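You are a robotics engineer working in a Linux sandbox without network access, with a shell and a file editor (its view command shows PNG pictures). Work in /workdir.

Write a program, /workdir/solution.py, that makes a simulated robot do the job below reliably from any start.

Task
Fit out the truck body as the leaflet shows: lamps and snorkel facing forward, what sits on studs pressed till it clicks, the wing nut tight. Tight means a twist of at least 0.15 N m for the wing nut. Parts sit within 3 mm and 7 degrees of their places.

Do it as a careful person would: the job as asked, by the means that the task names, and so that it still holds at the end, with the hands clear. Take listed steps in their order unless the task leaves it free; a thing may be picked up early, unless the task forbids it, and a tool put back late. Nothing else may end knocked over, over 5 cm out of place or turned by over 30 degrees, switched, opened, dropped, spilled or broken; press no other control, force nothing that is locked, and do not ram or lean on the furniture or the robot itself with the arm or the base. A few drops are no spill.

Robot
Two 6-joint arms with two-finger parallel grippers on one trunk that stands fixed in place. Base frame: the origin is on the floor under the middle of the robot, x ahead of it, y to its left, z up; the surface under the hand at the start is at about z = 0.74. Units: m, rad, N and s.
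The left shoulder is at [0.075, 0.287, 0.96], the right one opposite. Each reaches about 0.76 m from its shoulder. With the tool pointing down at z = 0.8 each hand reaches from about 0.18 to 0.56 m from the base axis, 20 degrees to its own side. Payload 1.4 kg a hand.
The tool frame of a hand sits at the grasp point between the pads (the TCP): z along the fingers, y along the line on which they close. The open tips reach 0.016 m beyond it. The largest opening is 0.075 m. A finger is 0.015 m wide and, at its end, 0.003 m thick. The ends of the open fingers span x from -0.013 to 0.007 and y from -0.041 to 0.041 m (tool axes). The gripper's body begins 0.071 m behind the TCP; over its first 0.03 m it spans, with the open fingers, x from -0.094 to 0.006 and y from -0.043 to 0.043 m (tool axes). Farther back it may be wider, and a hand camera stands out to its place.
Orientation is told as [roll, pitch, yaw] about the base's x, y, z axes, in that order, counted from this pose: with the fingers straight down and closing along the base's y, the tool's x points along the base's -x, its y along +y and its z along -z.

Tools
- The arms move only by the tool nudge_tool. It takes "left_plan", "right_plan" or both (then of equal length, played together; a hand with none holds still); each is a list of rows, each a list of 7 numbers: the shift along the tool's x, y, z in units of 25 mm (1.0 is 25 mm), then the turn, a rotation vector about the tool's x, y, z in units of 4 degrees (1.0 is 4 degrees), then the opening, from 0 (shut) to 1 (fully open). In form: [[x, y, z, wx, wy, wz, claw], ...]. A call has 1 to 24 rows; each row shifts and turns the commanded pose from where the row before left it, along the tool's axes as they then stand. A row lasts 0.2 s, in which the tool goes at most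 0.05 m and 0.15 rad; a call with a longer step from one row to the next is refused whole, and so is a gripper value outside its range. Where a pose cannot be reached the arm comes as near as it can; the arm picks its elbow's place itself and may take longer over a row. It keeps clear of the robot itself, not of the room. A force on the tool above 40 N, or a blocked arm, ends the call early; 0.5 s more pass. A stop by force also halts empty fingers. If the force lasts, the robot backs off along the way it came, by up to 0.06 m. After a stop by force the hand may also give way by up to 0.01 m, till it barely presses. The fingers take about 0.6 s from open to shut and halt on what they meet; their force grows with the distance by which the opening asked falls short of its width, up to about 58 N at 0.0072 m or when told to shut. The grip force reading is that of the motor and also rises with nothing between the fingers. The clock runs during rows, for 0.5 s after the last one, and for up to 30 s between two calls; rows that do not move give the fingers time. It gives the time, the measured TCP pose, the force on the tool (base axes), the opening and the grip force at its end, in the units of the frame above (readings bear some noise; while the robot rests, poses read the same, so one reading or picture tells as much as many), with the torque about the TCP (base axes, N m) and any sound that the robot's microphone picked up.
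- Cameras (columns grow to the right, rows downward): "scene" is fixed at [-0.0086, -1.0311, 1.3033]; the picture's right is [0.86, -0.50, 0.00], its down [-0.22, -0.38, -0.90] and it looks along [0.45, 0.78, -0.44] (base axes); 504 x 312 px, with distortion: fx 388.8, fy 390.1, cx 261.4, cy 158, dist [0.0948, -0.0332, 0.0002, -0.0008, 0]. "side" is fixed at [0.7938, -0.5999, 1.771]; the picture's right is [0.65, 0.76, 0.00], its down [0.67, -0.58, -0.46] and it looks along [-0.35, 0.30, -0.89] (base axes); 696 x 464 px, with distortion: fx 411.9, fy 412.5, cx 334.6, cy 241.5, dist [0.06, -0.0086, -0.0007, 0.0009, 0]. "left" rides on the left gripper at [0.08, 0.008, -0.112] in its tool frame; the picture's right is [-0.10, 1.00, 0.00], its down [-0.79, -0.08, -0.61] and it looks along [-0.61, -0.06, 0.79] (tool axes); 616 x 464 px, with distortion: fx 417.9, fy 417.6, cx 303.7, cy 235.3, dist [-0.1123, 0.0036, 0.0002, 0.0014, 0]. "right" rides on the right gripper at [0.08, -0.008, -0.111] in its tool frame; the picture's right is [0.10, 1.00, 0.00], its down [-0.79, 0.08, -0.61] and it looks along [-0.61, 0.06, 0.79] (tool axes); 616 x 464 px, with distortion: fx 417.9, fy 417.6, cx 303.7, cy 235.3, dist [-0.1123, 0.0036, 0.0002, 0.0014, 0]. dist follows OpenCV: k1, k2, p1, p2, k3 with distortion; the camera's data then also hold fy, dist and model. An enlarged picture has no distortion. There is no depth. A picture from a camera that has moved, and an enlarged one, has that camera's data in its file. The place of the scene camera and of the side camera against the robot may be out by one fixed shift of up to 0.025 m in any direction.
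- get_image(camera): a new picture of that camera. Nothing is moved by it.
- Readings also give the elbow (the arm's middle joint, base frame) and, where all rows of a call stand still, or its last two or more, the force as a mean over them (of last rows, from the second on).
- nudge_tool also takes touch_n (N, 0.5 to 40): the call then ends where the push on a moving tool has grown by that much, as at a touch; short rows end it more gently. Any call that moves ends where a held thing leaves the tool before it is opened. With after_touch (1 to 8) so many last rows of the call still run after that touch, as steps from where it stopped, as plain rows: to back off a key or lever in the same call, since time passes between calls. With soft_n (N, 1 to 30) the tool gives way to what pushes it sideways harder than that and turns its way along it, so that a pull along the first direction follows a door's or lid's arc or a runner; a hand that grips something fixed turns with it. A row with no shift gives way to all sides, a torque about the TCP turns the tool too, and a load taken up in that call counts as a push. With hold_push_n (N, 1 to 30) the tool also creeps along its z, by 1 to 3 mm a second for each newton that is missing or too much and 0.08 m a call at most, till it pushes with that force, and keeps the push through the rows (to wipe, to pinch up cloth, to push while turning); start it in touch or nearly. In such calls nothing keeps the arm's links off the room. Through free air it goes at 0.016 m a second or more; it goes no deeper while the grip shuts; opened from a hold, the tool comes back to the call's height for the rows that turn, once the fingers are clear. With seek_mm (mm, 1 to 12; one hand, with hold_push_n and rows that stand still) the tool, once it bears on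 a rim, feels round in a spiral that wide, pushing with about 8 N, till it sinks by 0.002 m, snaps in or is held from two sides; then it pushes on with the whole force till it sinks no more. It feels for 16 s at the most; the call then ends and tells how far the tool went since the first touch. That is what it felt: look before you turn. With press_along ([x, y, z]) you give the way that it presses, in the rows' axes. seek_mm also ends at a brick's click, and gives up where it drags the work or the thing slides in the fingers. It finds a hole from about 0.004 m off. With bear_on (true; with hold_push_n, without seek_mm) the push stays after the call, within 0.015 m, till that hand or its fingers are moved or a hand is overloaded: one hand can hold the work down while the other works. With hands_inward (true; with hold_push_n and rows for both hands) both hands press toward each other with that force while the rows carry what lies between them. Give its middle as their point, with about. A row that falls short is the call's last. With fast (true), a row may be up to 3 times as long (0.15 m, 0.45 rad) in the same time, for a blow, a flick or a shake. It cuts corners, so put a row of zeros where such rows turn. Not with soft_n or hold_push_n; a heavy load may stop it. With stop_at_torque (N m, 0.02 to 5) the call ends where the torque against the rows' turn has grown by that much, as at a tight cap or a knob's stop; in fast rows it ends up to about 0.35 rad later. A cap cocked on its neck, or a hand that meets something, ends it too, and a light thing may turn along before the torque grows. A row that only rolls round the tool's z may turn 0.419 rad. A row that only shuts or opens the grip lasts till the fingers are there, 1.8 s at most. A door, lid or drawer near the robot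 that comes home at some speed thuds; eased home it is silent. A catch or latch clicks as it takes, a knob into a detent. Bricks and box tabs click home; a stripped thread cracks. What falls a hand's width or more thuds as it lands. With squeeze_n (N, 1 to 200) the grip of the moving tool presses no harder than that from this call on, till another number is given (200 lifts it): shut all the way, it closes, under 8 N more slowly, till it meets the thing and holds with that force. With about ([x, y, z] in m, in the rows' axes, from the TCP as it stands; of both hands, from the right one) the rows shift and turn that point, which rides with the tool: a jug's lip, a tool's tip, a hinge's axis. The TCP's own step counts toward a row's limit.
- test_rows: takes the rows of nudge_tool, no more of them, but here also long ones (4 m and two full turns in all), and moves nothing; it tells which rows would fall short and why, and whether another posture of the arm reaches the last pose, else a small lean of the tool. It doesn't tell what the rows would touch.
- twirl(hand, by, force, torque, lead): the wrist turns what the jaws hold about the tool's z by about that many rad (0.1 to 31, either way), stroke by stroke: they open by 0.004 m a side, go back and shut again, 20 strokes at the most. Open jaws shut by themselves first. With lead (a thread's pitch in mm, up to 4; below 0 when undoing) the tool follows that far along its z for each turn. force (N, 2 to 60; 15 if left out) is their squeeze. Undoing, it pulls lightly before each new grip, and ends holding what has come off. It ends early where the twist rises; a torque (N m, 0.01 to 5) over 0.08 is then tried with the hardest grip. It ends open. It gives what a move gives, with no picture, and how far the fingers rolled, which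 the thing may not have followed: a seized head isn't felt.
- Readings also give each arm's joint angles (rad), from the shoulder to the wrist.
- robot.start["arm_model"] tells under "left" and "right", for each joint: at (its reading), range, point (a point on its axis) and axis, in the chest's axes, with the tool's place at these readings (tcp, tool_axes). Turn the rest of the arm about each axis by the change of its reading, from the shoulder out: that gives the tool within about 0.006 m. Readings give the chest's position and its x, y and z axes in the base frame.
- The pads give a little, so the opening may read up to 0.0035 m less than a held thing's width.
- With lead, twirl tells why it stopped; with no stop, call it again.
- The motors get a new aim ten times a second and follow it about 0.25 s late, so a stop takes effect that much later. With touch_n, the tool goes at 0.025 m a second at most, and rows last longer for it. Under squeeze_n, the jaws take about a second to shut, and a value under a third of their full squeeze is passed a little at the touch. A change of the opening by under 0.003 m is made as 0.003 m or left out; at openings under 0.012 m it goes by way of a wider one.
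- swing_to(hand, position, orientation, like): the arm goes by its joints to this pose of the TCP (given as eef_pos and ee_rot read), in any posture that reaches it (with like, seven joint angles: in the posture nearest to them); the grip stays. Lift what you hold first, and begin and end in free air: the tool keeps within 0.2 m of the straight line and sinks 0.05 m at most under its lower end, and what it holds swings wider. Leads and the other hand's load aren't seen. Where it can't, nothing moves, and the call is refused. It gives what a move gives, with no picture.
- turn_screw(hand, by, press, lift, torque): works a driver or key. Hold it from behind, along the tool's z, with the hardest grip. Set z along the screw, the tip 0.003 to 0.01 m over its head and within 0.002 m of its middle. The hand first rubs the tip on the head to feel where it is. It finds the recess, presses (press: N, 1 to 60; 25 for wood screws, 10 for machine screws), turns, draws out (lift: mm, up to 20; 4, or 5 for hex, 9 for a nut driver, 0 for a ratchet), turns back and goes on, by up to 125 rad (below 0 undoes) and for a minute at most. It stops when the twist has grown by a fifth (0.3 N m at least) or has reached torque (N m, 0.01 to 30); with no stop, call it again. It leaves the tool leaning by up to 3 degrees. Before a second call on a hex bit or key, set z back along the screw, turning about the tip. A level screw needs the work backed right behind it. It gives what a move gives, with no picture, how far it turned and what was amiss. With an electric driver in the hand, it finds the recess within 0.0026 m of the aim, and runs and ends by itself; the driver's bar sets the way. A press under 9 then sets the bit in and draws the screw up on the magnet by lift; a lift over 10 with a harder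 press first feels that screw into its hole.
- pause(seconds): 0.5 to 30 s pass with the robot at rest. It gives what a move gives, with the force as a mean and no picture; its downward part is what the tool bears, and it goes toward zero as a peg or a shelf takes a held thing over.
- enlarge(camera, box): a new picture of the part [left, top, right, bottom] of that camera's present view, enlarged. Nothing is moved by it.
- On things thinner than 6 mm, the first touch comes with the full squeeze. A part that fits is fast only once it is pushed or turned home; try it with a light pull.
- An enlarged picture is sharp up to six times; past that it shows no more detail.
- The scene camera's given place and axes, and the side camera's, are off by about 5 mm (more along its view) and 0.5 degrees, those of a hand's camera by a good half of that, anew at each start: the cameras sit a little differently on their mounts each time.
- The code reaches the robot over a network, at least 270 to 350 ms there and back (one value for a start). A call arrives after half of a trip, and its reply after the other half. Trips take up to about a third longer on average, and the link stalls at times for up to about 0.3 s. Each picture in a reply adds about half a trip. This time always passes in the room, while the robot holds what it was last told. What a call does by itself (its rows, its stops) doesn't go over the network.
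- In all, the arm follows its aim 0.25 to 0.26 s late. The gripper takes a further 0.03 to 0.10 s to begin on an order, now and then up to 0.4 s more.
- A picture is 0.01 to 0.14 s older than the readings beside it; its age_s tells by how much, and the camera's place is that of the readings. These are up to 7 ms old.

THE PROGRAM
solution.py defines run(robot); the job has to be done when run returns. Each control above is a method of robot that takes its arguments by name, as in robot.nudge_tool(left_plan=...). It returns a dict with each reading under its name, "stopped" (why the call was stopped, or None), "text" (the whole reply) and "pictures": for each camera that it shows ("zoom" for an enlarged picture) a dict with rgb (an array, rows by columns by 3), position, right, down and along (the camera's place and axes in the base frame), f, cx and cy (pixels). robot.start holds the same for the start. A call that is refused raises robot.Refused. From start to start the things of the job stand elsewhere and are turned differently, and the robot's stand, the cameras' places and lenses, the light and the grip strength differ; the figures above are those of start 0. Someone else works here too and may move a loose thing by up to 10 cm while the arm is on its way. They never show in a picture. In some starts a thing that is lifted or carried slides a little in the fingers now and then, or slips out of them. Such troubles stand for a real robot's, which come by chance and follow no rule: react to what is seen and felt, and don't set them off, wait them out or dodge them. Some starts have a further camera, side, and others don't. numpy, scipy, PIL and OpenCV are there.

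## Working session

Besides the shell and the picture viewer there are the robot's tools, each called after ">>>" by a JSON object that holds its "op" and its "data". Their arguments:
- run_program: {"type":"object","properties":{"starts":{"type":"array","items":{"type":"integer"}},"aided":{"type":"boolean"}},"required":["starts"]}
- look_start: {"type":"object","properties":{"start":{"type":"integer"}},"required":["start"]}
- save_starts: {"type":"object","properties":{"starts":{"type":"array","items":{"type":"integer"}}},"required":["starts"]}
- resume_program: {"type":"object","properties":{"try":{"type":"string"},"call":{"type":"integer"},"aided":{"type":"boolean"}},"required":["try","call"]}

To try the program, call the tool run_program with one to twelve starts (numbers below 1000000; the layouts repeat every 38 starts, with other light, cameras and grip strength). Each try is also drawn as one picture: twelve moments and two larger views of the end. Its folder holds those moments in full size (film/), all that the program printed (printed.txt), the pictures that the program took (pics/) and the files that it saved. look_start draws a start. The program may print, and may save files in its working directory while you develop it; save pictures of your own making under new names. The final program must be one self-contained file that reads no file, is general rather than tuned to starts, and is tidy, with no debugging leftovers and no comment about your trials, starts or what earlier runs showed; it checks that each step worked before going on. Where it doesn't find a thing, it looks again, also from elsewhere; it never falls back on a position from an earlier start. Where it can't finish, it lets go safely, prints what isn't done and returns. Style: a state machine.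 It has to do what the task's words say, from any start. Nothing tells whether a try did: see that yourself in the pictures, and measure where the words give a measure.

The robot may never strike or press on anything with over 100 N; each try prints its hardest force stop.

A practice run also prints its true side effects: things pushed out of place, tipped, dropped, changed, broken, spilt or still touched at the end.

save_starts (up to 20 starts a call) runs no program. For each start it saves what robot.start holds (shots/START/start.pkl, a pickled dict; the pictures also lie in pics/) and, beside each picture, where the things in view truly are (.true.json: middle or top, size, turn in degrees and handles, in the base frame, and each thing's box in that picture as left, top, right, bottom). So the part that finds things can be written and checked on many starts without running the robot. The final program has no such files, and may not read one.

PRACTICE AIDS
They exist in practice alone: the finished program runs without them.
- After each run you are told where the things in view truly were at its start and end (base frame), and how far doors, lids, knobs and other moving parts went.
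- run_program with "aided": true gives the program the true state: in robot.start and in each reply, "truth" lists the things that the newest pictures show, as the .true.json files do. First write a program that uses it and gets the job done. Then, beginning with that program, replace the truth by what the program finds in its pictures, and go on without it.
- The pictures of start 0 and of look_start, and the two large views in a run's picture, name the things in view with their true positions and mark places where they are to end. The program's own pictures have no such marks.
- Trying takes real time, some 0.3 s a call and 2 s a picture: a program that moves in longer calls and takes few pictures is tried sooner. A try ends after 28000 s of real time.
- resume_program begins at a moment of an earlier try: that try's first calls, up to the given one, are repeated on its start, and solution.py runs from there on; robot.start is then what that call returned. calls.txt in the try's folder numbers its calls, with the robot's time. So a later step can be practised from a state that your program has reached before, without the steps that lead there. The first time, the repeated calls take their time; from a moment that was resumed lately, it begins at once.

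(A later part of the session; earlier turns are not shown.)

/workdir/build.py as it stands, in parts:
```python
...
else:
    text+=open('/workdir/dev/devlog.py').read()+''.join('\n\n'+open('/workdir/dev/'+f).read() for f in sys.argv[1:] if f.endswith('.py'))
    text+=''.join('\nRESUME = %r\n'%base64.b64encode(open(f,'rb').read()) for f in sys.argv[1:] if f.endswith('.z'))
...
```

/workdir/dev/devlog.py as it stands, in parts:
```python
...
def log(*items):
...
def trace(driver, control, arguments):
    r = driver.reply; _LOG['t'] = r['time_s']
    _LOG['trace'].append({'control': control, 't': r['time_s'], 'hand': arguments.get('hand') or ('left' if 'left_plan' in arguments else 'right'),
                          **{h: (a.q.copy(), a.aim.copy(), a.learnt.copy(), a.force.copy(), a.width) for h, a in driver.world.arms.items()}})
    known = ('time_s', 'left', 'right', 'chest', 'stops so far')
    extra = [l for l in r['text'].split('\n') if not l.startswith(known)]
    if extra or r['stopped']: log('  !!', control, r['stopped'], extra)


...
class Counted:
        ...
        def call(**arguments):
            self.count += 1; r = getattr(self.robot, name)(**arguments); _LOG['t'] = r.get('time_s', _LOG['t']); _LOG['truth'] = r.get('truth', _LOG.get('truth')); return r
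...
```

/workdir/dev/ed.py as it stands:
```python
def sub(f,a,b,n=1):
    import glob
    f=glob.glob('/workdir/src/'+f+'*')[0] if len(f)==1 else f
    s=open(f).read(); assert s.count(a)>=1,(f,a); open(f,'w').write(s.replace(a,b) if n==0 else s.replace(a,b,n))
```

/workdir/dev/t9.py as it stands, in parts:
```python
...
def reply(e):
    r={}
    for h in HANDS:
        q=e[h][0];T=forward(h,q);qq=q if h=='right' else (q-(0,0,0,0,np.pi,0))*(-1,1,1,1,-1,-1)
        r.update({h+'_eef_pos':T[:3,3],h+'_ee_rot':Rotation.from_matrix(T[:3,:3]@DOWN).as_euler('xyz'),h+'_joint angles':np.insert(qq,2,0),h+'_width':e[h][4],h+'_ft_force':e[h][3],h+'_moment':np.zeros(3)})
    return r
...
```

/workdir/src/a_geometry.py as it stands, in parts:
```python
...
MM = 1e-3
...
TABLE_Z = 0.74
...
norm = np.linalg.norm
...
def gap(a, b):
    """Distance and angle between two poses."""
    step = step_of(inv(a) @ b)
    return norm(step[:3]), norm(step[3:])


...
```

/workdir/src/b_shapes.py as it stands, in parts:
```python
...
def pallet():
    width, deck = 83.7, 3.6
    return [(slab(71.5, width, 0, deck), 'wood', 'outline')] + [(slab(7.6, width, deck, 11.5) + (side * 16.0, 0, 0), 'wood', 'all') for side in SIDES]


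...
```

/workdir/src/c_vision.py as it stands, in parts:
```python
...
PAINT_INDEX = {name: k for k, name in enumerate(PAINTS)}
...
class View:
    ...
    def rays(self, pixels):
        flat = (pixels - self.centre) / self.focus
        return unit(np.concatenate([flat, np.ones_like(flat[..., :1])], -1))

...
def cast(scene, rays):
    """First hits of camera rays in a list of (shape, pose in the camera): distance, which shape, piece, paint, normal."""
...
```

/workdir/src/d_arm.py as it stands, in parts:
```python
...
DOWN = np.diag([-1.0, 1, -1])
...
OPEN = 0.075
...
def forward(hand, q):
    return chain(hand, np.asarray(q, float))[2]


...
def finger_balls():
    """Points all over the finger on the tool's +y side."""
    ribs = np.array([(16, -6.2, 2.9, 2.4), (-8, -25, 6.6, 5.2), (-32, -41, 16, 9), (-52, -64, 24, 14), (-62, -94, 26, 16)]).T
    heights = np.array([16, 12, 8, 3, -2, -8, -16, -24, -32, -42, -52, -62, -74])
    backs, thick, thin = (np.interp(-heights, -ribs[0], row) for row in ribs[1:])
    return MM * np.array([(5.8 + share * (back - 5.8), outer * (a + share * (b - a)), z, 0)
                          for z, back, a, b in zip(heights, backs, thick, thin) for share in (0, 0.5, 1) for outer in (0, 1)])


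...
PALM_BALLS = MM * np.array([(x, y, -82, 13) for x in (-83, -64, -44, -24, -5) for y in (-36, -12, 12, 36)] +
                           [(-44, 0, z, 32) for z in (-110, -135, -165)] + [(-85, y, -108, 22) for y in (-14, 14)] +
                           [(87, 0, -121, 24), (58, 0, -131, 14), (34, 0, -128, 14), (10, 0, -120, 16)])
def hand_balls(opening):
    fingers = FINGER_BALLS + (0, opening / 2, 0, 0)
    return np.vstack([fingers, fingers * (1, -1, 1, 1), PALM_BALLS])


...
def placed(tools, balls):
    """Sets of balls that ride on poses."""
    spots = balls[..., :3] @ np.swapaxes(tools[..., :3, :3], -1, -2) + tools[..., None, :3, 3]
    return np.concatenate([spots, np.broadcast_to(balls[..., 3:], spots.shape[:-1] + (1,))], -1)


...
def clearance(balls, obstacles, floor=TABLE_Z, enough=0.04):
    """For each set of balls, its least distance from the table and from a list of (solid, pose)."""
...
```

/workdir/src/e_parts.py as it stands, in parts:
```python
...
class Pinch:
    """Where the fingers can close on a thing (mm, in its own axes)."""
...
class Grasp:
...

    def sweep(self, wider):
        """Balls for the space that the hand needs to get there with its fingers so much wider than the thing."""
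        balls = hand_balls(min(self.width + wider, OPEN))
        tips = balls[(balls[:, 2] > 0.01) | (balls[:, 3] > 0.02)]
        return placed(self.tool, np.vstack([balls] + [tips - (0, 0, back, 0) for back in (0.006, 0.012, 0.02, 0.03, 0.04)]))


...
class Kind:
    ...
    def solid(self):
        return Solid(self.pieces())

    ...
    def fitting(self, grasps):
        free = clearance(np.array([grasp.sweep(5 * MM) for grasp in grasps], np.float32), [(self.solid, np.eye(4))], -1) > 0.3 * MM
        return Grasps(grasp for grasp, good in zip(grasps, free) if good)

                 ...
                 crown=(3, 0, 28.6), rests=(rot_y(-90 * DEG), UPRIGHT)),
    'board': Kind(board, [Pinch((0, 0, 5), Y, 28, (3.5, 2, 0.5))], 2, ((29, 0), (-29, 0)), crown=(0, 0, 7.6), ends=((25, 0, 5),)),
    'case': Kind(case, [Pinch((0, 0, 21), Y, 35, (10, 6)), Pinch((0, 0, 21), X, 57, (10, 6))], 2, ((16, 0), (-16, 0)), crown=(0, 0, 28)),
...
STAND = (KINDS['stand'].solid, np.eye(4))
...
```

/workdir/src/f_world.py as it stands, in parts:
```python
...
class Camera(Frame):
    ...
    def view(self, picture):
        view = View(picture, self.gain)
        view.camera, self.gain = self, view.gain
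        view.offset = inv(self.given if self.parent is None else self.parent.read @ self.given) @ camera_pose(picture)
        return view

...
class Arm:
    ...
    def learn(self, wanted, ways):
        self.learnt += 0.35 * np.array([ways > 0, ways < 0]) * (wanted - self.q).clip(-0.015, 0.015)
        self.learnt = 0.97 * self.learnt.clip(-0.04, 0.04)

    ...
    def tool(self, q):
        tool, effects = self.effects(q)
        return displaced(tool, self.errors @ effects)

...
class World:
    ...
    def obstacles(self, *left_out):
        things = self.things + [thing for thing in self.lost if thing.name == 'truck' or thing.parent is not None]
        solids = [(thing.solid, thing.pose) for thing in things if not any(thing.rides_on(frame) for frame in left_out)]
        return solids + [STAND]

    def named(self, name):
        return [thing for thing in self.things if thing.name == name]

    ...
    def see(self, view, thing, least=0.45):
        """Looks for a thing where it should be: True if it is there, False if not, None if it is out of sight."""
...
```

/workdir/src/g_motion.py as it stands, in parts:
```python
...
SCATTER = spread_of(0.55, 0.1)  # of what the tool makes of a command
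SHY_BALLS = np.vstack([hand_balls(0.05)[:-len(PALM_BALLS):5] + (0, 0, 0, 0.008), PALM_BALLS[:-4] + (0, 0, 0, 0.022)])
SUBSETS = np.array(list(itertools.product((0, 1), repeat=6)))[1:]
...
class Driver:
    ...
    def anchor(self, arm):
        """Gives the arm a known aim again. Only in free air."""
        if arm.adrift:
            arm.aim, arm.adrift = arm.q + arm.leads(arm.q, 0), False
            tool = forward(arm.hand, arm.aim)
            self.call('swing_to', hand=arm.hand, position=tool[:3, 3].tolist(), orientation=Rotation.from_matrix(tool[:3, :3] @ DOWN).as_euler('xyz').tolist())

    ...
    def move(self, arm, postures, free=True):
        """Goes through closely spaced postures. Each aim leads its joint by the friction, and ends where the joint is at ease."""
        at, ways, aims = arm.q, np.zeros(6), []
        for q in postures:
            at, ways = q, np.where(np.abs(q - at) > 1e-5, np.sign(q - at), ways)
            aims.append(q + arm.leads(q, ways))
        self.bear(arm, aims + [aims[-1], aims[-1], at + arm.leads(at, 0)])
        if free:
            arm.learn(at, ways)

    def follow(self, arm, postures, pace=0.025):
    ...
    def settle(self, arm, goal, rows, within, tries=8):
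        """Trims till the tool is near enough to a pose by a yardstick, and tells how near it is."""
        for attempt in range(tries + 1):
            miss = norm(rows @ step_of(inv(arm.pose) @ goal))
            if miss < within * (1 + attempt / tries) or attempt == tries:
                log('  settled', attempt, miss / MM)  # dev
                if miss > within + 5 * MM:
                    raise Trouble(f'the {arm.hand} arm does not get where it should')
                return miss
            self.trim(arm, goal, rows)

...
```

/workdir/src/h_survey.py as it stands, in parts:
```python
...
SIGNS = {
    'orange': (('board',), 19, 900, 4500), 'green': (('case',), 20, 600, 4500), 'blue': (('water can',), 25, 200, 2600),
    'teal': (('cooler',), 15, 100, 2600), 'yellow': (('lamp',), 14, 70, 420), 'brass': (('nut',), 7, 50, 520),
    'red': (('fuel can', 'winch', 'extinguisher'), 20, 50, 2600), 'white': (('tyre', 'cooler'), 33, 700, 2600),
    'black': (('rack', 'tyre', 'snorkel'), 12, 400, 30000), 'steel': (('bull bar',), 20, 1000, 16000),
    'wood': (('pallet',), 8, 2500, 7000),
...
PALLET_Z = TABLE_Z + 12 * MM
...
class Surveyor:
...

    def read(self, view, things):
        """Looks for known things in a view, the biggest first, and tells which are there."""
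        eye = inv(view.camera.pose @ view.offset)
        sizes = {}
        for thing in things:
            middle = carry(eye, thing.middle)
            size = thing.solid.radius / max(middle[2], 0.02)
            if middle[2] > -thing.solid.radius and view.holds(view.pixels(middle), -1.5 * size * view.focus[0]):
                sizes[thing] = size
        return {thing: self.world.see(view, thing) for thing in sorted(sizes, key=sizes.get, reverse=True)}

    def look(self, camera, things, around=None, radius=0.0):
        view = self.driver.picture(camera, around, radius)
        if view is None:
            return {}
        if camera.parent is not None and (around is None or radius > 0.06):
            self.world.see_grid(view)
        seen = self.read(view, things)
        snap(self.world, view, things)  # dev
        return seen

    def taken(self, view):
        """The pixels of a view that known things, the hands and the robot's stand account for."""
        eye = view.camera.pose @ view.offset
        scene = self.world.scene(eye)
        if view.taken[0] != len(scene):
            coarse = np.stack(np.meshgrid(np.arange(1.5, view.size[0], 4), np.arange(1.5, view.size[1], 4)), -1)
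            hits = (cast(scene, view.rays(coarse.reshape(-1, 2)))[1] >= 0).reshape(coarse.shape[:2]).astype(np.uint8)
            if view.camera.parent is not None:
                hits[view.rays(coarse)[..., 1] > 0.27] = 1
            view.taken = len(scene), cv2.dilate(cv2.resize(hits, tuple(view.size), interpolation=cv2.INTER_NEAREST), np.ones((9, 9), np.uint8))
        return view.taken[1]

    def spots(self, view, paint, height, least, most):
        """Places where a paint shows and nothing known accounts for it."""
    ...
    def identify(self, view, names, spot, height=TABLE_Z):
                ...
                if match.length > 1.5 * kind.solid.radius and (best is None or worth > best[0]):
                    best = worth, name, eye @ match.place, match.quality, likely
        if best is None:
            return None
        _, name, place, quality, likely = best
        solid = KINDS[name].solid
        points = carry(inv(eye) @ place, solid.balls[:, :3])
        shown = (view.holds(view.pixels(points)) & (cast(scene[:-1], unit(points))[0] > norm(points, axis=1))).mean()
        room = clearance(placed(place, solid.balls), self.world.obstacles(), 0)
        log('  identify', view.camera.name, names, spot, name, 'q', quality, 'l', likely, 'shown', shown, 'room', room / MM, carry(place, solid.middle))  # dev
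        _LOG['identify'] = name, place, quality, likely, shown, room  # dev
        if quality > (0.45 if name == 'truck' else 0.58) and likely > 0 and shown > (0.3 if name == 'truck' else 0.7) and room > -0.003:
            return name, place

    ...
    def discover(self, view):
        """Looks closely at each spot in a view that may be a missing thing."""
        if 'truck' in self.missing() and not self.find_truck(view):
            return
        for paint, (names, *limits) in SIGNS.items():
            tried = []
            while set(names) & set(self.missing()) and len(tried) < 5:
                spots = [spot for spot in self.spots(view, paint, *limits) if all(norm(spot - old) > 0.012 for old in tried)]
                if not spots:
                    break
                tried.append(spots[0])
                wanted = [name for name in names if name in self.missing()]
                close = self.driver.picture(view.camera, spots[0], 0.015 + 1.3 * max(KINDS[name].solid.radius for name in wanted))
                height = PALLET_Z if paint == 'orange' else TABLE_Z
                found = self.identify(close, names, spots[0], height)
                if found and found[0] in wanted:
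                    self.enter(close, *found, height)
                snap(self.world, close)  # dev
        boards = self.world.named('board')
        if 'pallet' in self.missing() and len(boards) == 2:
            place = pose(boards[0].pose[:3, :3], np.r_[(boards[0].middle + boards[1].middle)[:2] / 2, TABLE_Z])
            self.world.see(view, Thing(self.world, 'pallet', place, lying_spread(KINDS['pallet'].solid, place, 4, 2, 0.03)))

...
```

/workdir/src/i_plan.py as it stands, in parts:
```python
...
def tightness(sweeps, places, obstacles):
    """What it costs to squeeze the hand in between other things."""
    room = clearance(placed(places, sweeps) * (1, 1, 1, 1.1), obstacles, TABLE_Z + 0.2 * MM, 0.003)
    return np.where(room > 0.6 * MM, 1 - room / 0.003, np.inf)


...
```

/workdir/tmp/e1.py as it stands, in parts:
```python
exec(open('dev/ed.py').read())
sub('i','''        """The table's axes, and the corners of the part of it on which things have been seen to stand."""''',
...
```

```bash
cd /workdir; cp -r src tmp/src_0650; cat > tmp/edit1.py <<'EOF'
exec(open('dev/ed.py').read())
# 1 hand clearance
sub('d',"(-52, -64, 24, 14), (-62, -94, 26, 16)]).T","(-59, -66, 25, 15), (-61, -94, 26, 16)]).T")
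sub('d',"-42, -52, -62, -74])","-41, -50, -59, -60, -61, -74])")
sub('e','''    def sweep(self, wider):
        """Balls for the space that the hand needs to get there with its fingers so much wider than the thing."""
        balls = hand_balls(min(self.width + wider, OPEN))
        tips = balls[(balls[:, 2] > 0.01) | (balls[:, 3] > 0.02)]
        return placed(self.tool, np.vstack([balls] + [tips - (0, 0, back, 0) for back in (0.006, 0.012, 0.02, 0.03, 0.04)]))
''','''    def sweep(self, wider, sway=0.025):
        """Balls for the space that the hand needs to get there, with its fingers so much wider than the thing and swaying about their tips."""
        balls = hand_balls(min(self.width + wider, OPEN))
        leading = (balls[:, 2] > 0.01) | (balls[:, 3] > 0.02)
        balls[:, 3] += sway * np.hypot(balls[:, 0], balls[:, 2] - 0.016)
        return placed(self.tool, np.vstack([balls] + [balls[leading] - (0, 0, back, 0) for back in (0.006, 0.012, 0.02, 0.03, 0.04)]))
''')
sub('e',"grasp.sweep(5 * MM) for","grasp.sweep(5 * MM, 0) for")
sub('i',"placed(places, sweeps) * (1, 1, 1, 1.1), obstacles","placed(places, sweeps), obstacles")
# 2
sub('e',"Pinch((0, 0, 5), Y, 28, (3.5, 2, 0.5))","Pinch((0, 0, 5), Y, 28, (4, 3))")
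# 3
sub('g',"PALM_BALLS[:-4] + (0, 0, 0, 0.022)])","PALM_BALLS[:-4] + (0, 0, 0, 0.022),\n                       PALM_BALLS[-4:] + (0, 0, 0, 0.004)])")
# 4
sub('g',"""            self.call('swing_to', hand=arm.hand, position=tool[:3, 3].tolist(), orientation=Rotation.from_matrix(tool[:3, :3] @ DOWN).as_euler('xyz').tolist())""",
"""            self.call('swing_to', hand=arm.hand, position=tool[:3, 3].tolist(), like=list(self.reply[arm.hand + '_joint angles']),
                      orientation=Rotation.from_matrix(tool[:3, :3] @ DOWN).as_euler('xyz').tolist())""")
sub('g',"""        if free:
            arm.learn(at, ways)
""","""        if free and gap(arm.read, forward(arm.hand, at))[0] > 0.012:
            log('  adrift', (at - arm.q) / MM)  # dev
            arm.adrift = True
        elif free:
            arm.learn(at, ways)
""")
sub('g',"""                if miss > within + 5 * MM:
""","""                if miss > within + 5 * MM:
                    arm.adrift = True
""")
# 5
sub('h',"room = clearance(placed(place, solid.balls), self.world.obstacles(), 0)","room = clearance(placed(place, solid.balls), [(thing.solid, thing.pose) for thing in self.world.things] + [STAND], 0)")
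sub('h',"""            hits = (cast(scene, view.rays(coarse.reshape(-1, 2)))[1] >= 0).reshape(coarse.shape[:2]).astype(np.uint8)
""","""            _, which, _, paint, _ = cast(scene, view.rays(coarse.reshape(-1, 2)))
            hits = ((which >= 0) & (paint != PAINT_INDEX['wood'])).reshape(coarse.shape[:2]).astype(np.uint8)
""")
sub('h','"""The pixels of a view that known things, the hands and the robot\'s stand account for."""','"""The pixels of a view that the hands, the robot\'s stand and known things other than the pallet account for."""')
sub('h',"""        for paint, (names, *limits) in SIGNS.items():
""","""        fallen = [thing.name for thing in self.world.lost if thing.name in ('lamp', 'winch')]
        for paint, (names, *limits) in [*SIGNS.items(), ('black', (fallen, 10, 150, 1200))]:
""")
sub('h',"""                height = PALLET_Z if paint == 'orange' else TABLE_Z
""","""                on_pallet = paint == 'orange' and all(norm(pallet.middle - spots[0]) < 0.045 for pallet in self.world.named('pallet'))
                height = PALLET_Z if on_pallet else TABLE_Z
""")
sub('h',"""    def read(self, view, things):""","""    def read(self, view, things, least=0.45):""")
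sub('h',"self.world.see(view, thing) for thing in sorted","self.world.see(view, thing, least) for thing in sorted")
sub('h',"def look(self, camera, things, around=None, radius=0.0):","def look(self, camera, things, around=None, radius=0.0):")
sub('dev/devlog.py',"'chest', 'stops so far')","'chest', 'stops so far', 'head pan')")
EOF
python tmp/edit1.py; grep -n "def search" -A48 src/c_vision.py | head -120; grep -n "class Match" -A75 src/c_vision.py
```

```text
235:def search(view, scene, index, spread, effort=1.0):
236-    """The pose within a given spread (a covariance in the shape's axes) at which its paints show best, and its score."""
237-    shape, place = scene[index]
238-    outline = Outline(view, scene, index, 150)
239-    if len(outline) < 8:
240-        return place, 0.0
241-    slopes = outline.slopes(view, place)[1]
242-    pull, stiffness, basis = slopes.T @ slopes / len(outline), inv(spread), root(spread)
243-    ranges = np.sqrt(np.linalg.eigvalsh(basis.T @ pull @ basis).clip(0))
244-    width = np.clip(min(ranges.max(), 0.15 * shape.radius * view.focus[0] / max(carry(place, shape.middle)[2], 0.1)), 2.0, 8.0 / effort)
245-    random = np.random.default_rng(0)
246-    steps = 1.3 * random.normal(size=(int(np.clip(6 * np.maximum(1, 3 * ranges / width).prod(), 100, 8000 * effort)), 6)) @ basis.T
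247-    steps[0] = 0
248-    while True:
249-        scores = outline.contrasts(view, place @ poses_of(steps), width)
250-        order = np.argsort(0.003 * (steps @ stiffness * steps).sum(1) - scores)[:12]
251-        if width < 1.8 / effort:
252-            return place @ pose_of(steps[order[0]]), scores[order[0]]
253-        jitter = random.normal(size=(12, 20, 6)) @ root(inv(stiffness + 4 * pull / width ** 2)).T
254-        jitter[:, 0] = 0
255-        steps, width = (steps[order, None] + jitter).reshape(-1, 6), width * 0.8
256-
257-
258-class Match:
259-    """The pose of one shape of a scene that fits the edges in a view, starting from a guess."""
260-
261-    def __init__(self, view, scene, index, spread, guess=None, reaches=(7, 4, 3)):
262-        shape, expected = scene[index]
263-        self.place = expected if guess is None else guess
264-        self.quality, self.length, self.surprise = 0.0, 0.0, 0.0
265-        stiffness, scene = inv(spread), list(scene)
266-        scale = view.focus[0] / max(carry(self.place, shape.middle)[2], 0.1)
267-        noise = np.hypot(0.4, 0.15 * MM * scale)
268-        for reach in reaches:
269-            scene[index] = (shape, self.place)
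270-            self.outline = outline = Outline(view, scene, index)
271-            if len(outline) < 8:
272-                self.quality = self.length = 0.0
273-                return
274-            reach = int(reach * max(1, noise / 0.7))
275-            offsets, weights = outline.candidates(view, reach)
276-            shared = max(1.0, 4 * MM * scale / outline.spacing)
277-            for sigma in np.geomspace(max(reach / 2.5, 1.5 * noise), 1.5 * noise, 5):
278-                moved, slopes = outline.slopes(view, self.place)
279-                misses = offsets - moved[:, None]
280-                likes = weights * np.exp(-0.5 * (misses / sigma) ** 2)
281-                shares = likes / (likes.sum(1, keepdims=True) + 0.08)
282-                self.trust = shares.sum(1) * outline.contrast / (noise ** 2 * shared)
283-                self.misses = (shares * misses).sum(1) / (shares.sum(1) + 1e-9)
258:class Match:
259-    """The pose of one shape of a scene that fits the edges in a view, starting from a guess."""
260-
261-    def __init__(self, view, scene, index, spread, guess=None, reaches=(7, 4, 3)):
262-        shape, expected = scene[index]
263-        self.place = expected if guess is None else guess
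264-        self.quality, self.length, self.surprise = 0.0, 0.0, 0.0
265-        stiffness, scene = inv(spread), list(scene)
266-        scale = view.focus[0] / max(carry(self.place, shape.middle)[2], 0.1)
267-        noise = np.hypot(0.4, 0.15 * MM * scale)
268-        for reach in reaches:
269-            scene[index] = (shape, self.place)
270-            self.outline = outline = Outline(view, scene, index)
271-            if len(outline) < 8:
272-                self.quality = self.length = 0.0
273-                return
274-            reach = int(reach * max(1, noise / 0.7))
275-            offsets, weights = outline.candidates(view, reach)
276-            shared = max(1.0, 4 * MM * scale / outline.spacing)
277-            for sigma in np.geomspace(max(reach / 2.5, 1.5 * noise), 1.5 * noise, 5):
278-                moved, slopes = outline.slopes(view, self.place)
279-                misses = offsets - moved[:, None]
280-                likes = weights * np.exp(-0.5 * (misses / sigma) ** 2)
281-                shares = likes / (likes.sum(1, keepdims=True) + 0.08)
282-                self.trust = shares.sum(1) * outline.contrast / (noise ** 2 * shared)
283-                self.misses = (shares * misses).sum(1) / (shares.sum(1) + 1e-9)
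284-                swell = self.trust @ slopes / (self.trust.sum() + 1 / (0.6 * noise) ** 2)  # all edges may seem to lie outward
285-                self.information = slopes.T * self.trust @ slopes - np.outer(swell, self.trust @ slopes)
286-                self.pull = slopes.T @ (self.trust * self.misses) - swell * (self.trust @ self.misses)
287-                back = step_of(inv(self.place) @ expected)
288-                step = np.linalg.solve(self.information + stiffness, self.pull + stiffness @ back)
289-                self.place = self.place @ pose_of(step)
290-                self.pull, self.misses = self.pull - self.information @ step, self.misses - slopes @ step
291-            self.quality = shares.sum(1) @ outline.contrast / outline.contrast.sum()
292-            self.length = outline.contrast.sum() * outline.spacing / scale
293-            self.surprise = back @ stiffness @ back
294-
295-
296-PITCH = 0.05
297-
298-
299-def ridges(view):
300-    """Points on the faint bright lines that are printed on the table, and the directions across them."""
301-    light = cv2.GaussianBlur(view.tones[..., 0], (0, 0), 1.0)
302-    dx, dy, dxx, dxy, dyy = (cv2.Sobel(light, cv2.CV_32F, a, b) / scale for a, b, scale in ((1, 0, 8), (0, 1, 8), (2, 0, 4), (1, 1, 4), (0, 2, 4)))
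303-    plain = (np.abs(view.tones[..., 1:]).max(-1) < 0.045) & (np.abs(light - PAINT_TONES[0, 0]) < 0.5) & (np.hypot(dx, dy) < 0.03)
304-    plain = cv2.erode(plain.astype(np.uint8), np.ones((7, 7), np.uint8), borderValue=0) > 0
305-    if plain.sum() < 2000:
306-        return np.zeros((0, 2)), np.zeros((0, 2))
307-    split = np.hypot((dxx - dyy) / 2, dxy)
308-    bend = split - (dxx + dyy) / 2
309-    rows, columns = np.nonzero(plain & (bend > 6 * np.median(np.abs(dxx[plain]))) & (split > 0.35 * bend))
310-    angle = 0.5 * np.arctan2(-2 * dxy[rows, columns], (dyy - dxx)[rows, columns])
311-    across = np.c_[np.cos(angle), np.sin(angle)]
312-    offsets = across * ((across[:, 0] * dx[rows, columns] + across[:, 1] * dy[rows, columns]) / bend[rows, columns])[:, None]
313-    keep = np.flatnonzero(np.abs(offsets).max(1) < 0.55)
314-    keep = keep[::max(1, len(keep) // 1200)]
315-    return (np.c_[columns, rows] + offsets)[keep], across[keep]
316-
317-
318-def on_plane(place, rays):
319-    """Where camera rays meet the ground plane of a pose (or of each of many), in the axes of that pose."""
320-    turned, eye = rays @ place[..., :3, :3], -place[..., None, :3, 3] @ place[..., :3, :3]
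321-    return eye - turned * eye[..., 2:] / np.minimum(turned[..., 2:], -0.02)
322-
323-
324-class GridMatch:
325-    """The pose of the table's printed grid in a view."""
326-
327-    def __init__(self, view, expected, spread, hidden_by=()):
328-        self.place, self.quality, self.length = expected, 0.0, 0.0
329-        pixels, across = ridges(view)
330-        rays = view.rays(pixels)
331-        keep = (norm(carry(expected, on_plane(expected, rays)), axis=1) < 0.75) & (cast(hidden_by, rays)[1] < 0)
332-        pixels, across, rays = pixels[keep], across[keep], rays[keep]
333-        if len(pixels) < 60:
```

```bash
cd /workdir; grep -h "see " runs/045_start21/log.txt | awk '{n=$4; i=5; if($5=="bar"||$5=="can"){n=$4$5;i=6}; if($i=="wide")i++; print n,$i}' | python -c "
import sys,collections,numpy as np
d=collections.defaultdict(list)
for l in sys.stdin:
    a,b=l.split(); d[a].append(float(b))
for k,v in d.items(): print(k,len(v),np.percentile(v,[2,10,25,50,90]).round(2))
"; grep -n "def wing_nut" -A12 src/b_shapes.py; grep -n "def tyre" -A12 src/b_shapes.py; grep -n "def truck" -A42 src/b_shapes.py
```

```text
truck 129 [0.58 0.68 0.72 0.8  0.86]
board 95 [0.58 0.69 0.75 0.81 0.86]
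case 51 [0.26 0.45 0.72 0.76 0.87]
watercan 20 [0.73 0.77 0.81 0.86 0.89]
cooler 20 [0.29 0.72 0.77 0.82 0.88]
lamp 285 [0.25 0.5  0.64 0.71 0.84]
fuelcan 30 [0.59 0.75 0.79 0.82 0.85]
extinguisher 24 [0.58 0.62 0.7  0.72 0.79]
tyre 19 [0.54 0.66 0.72 0.74 0.77]
winch 21 [0.54 0.57 0.73 0.77 0.84]
leaflet 12 [0.14 0.18 0.22 0.28 0.36]
pallet 30 [0.41 0.5  0.68 0.78 0.84]
nut 10 [0.68 0.7  0.76 0.8  0.86]
snorkel 22 [0.75 0.77 0.82 0.86 0.89]
rack 124 [0.51 0.57 0.61 0.75 0.84]
bullbar 16 [0.46 0.55 0.66 0.7  0.78]
182:def wing_nut():
183-    wing = [(5, 1.7), (15.2, 7.8), (15.9, 12.1), (15.6, 17.1), (13.4, 18.7), (9.1, 17.7), (5, 10.9)]
184-    thick = 1.8
185-    return [(lathe([(6.5, 0), (6.9, 0.3), (6.8, 10.4), (6.5, 10.6)]), 'brass', 'outline')] + \
186-           [(prism([(side * u, v) for u, v in wing], 0, (-thick, thick)), 'brass', 'outline') for side in SIDES]
187-
188-
189-def leaflet():
190-    return [(prism([(0, 0), (2, 0), (151, 259), (149, 260)], 1, (-212, 212)), 'white', 'outline'),
191-            (prism([(6, 0), (180, 0), (130, 215)], 1, (-190, 190)), 'white', 'none')]
192-
193-
194-def finger():
174:def tyre():
175-    top, tread, rim, hub, web = 32.7, 46.6, 25.5, 8.0, 5
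176-    return [(corners, 'black', 'outline') for corners in ring(rim, tread, (0, top), 16)] + \
177-           [(corners, 'white', 'outline') for corners in ring(23.3, rim, (web, top), 16)] + \
178-           [(disc(rim, (0, web)), 'white', 'none'), (disc(hub, (web, top)), 'white', 'outline'),
179-            (disc(3.2, (top, top + 1 / 5), sides=16), 'hub', 'outline')]
180-
181-
182-def wing_nut():
183-    wing = [(5, 1.7), (15.2, 7.8), (15.9, 12.1), (15.6, 17.1), (13.4, 18.7), (9.1, 17.7), (5, 10.9)]
184-    thick = 1.8
185-    return [(lathe([(6.5, 0), (6.9, 0.3), (6.8, 10.4), (6.5, 10.6)]), 'brass', 'outline')] + \
186-           [(prism([(side * u, v) for u, v in wing], 0, (-thick, thick)), 'brass', 'outline') for side in SIDES]
21:def truck_cab():
22-    back, front, half, belt = -84.0, 79.0, 93.5, 83.8
23-    roof_back, roof_front, roof_half, roof = -78.0, 42.3, 80.8, 148.1
24-    cab = np.vstack([box((back, front), (-half, half), (belt - 5,)), box((roof_back, roof_front), (-roof_half, roof_half), (roof,))])
25-    pieces = [(rounded(cab, 3.9), 'tan', 'outline')]
26-    for low, high, inward in (((72.0, 82.1, 93.9), (46.3, 72.2, 140.0), X), ((-82.0, 67.0, 104.4), (-79.2, 59.9, 138.0), -X)):
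27-        pieces.append(pane([np.multiply(corner, (1, side, 1)) for corner in (low, high) for side in SIDES], inward))
28-    low_y, low_z, high_y, high_z = 91.4, 94.4, 82.1, 139.1
29-    for (a, b), (c, d) in (((-73.5, -21.7), (-69.2, -21.8)), ((-13.2, 62.7), (-13.3, 36.9))):
30-        for side in SIDES:
31-            pieces.append(pane(np.vstack([box((a, b), (side * low_y,), (low_z,)), box((c, d), (side * high_y,), (high_z,))]), side * Y))
32-    for x, y in ((23.5, 47.9), (-60.6, 58.0)):
33-        pieces += [stud(x, side * y, roof) for side in SIDES]
34-    return pieces
35-
36-
37:def truck_front():
38-    half, nose, hood, bumper = 95.1, 205.2, 85.8, 34.5
39-    pieces = [(rounded(box((-82, nose), (-half, half), (58, hood)), 1.6), 'tan', 'outline'),
40-              (rounded(box((192, nose), (-half, half), (14.1, 80)), 5), 'tan', 'outline'),
41-              (box((-94, 82), (-half, half), (4, 60)), 'tan', 'none'),
42-              (box((-215, 195), (-62, 62), (0, 58)), 'black', 'none'),
43-              (rounded(box((200, 242.7), (-89.9, 89.9), (20.4, bumper)), 3.4), 'bumper', 'outline'),
44-              (box((nose - 1, 207.3), (-49.6, 49.7), (53.0, 78.3)), 'grille', 'outline'),
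45-              stud(96.4, -79.9, hood, True)]
46-    stud_x = 226.9
47-    for side in SIDES:
48-        pieces += [(disc(10.7, (nose - 1, 207.8), 0, (0, side * 67.9, 66.8)), 'steel', 'outline'),
49-                   stud(stud_x, side * 61.9, bumper), stud(stud_x, side * 14.0, bumper)]
50-        pieces += [(box((x - 6.4, x + 6.9), (side * 94, side * 96.4), (71.7, 74.9)), 'black', 'outline') for x in (-64.7, -2.7)]
51-        for x in (138.5, -151.2):
52-            arch = [(x + way * u, side * 94.3, v) for way in SIDES for u, v in ((56.1, 10), (38.9, 51.3), (33.2, 56.0))]
53-            pieces += [(rod(arch[a], arch[b], 2.3), 'black', 'outline') for a, b in ((0, 1), (2, 5), (3, 4))]
54-            pieces += [(prism([(x + way * 58, 10), (x + way * 40, 58), (x + way * 68, 58), (x + way * 68, 10)], 1,
55-                              (side * 90, side * half)), 'tan', 'none') for way in SIDES]
56-    return pieces
57-
58-
59:def truck_bed():
60-    half, tail, front, floor, top, wall = 94.9, -231.3, -83.7, 62.3, 86.3, 4.9
61-    pieces = [(box((tail + 2, front), (2 - half, half - 2), (floor - 4, floor)), 'slate', 'none'),
62-              (rounded(box((tail, tail + wall), (-half, half), (11.9, top)), 1.7), 'tan', 'outline'),
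63-              (box((front - 2.0, front + 2), (-half + 2, half - 2), (58, top - 2)), 'tan', 'none'),
64-              (box((front - 2.3, front), (wall - half, half - wall), (floor, floor + 1)), 'tan', 'outline'),
65-              (box((tail + 3, tail + wall + 1 / 10), (wall - half, half - wall), (floor, floor + 1)), 'tan', 'outline'),
66-              (rounded(box((-242.8, -225), (-87.4, 87.4), (18.2, 31.2)), 1.5), 'bumper', 'outline')]
67-    for side in SIDES:
68-        pieces += [(rounded(box((tail, front), (side * (half - wall), side * half), (58, top)), 1.3), 'tan', 'outline'),
69-                   (box((tail + wall, front), (side * (half - wall - 1 / 10), side * (half - 3)), (floor, floor + 1)), 'tan', 'outline'),
70-                   (box((-232.0, tail + 1), (side * 76.1, side * 89.9), (56.3, 77.9)), 'red', 'outline'),
71-                   stud(-112.7, -50.0 + side * 14.0, floor)]
72-    post = (-156.6, 38.1, 0)
73-    pieces += [(disc(2.8, (floor, 92), at=post, sides=12), 'iron', 'outline'), (disc(2.8, (92, 104.3), at=post, sides=12), 'steel', 'outline')]
74-    x, y, deep, wide, rim, pitch, thick = -197.3, -52.0, 8.7, 17.7, 76.0, 11.0, 2.6
75-    far = pitch + deep + thick
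76-    pieces += [(box((x + a, x + b), (y - wide - thick, y + wide + thick), (floor, rim)), 'black', 'all')
77-               for a, b in ((-far, thick - far), (deep - pitch, pitch - deep), (far - thick, far))]
78-    pieces += [(box((x - far, x + far), (y + side * wide, y + side * (wide + thick)), (floor, rim)), 'black', 'all') for side in SIDES]
79-    holder, lip = (-157.4, -51.9, 0), 76.1
80-    return pieces + [(disc(10.4, (floor, lip), at=holder), 'black', 'all'), (disc(8.2, (lip - 1, lip + 1 / 20), at=holder), 'shade', 'outline')]
81-
82-
83:def truck():
84-    return truck_cab() + truck_front() + truck_bed()
85-
86-
87-def slab(length, width, low, high):
88-    return box((-length / 2, length / 2), (-width / 2, width / 2), (low, high))
89-
90-
91-def rack():
92-    deck, under, middle, rear, foot = 11.3, 8.2, -10.5, -52.8, 13.5
93-    pieces = [(slab(135.9, 156.7, under, deck), 'black', 'outline')]
94-    for side in SIDES:
95-        pieces += [(slab(foot, foot, 0, under) + (x, side * y, 0), 'black', 'outline') for x, y in ((rear, 58), (rear + 843 / 10, 48))]
96-        pieces += [(disc(2.7, (-1 / 20, 1), at=(x, side * y, 0), sides=12), 'shade', 'outline') for x, y in ((rear, 58), (rear + 843 / 10, 48))]  # dev
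97-        pieces += [(corners, 'black', 'outline') for corners in hoop(51.2, 29.3, deck, 9.5, 2.6, 0, (-12.1, side * 76.8, 0))]
98-        pieces += [stud(59.4, side * y, deck, True) for y in (19.0, 56.9)]
99-        pieces += [stud(middle + way * 29.0, side * 46.9, deck) for way in SIDES] + [stud(-10.4 + side * 16.0, 0, deck)]
100-    return pieces
101-
102-
103-def lamp():
104-    middle, rim = (0, 0, 18.6), 9.9
105-    return [(slab(13.4, 13.4, 0, 9.5), 'black', 'outline'),
106-            (lathe([(4.8, -7.0), (7.5, -4), (9.2, -1), (rim, 2), (rim, 7.0)], 0, middle, 32), 'black', 'outline'),
107-            (disc(9.0, (6, 7.3), 0, middle, 32), 'yellow', 'outline')]
108-
109-
110-def board():
111-    top = 7.6
112-    return [(slab(99.6, 27.8, 0, top), 'orange', 'all')] + \
113-           [(disc(2.8, (top - -0.0, top + 1 / 20), at=(side * 29.0, 0, 0), sides=12), 'hole', 'outline') for side in SIDES]
114-
115-
116-def pallet():
117-    width, deck = 83.7, 3.6
118-    return [(slab(71.5, width, 0, deck), 'wood', 'outline')] + [(slab(7.6, width, deck, 11.5) + (side * 16.0, 0, 0), 'wood', 'all') for side in SIDES]
119-
120-
121-def latches(spacing, reach, low, high):
122-    return [(slab(6, 1, low, high) + (way * spacing, side * (reach - 1 / 2), 0), 'steel', 'outline') for way in SIDES for side in SIDES]
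123-
124-
125-def case():
```

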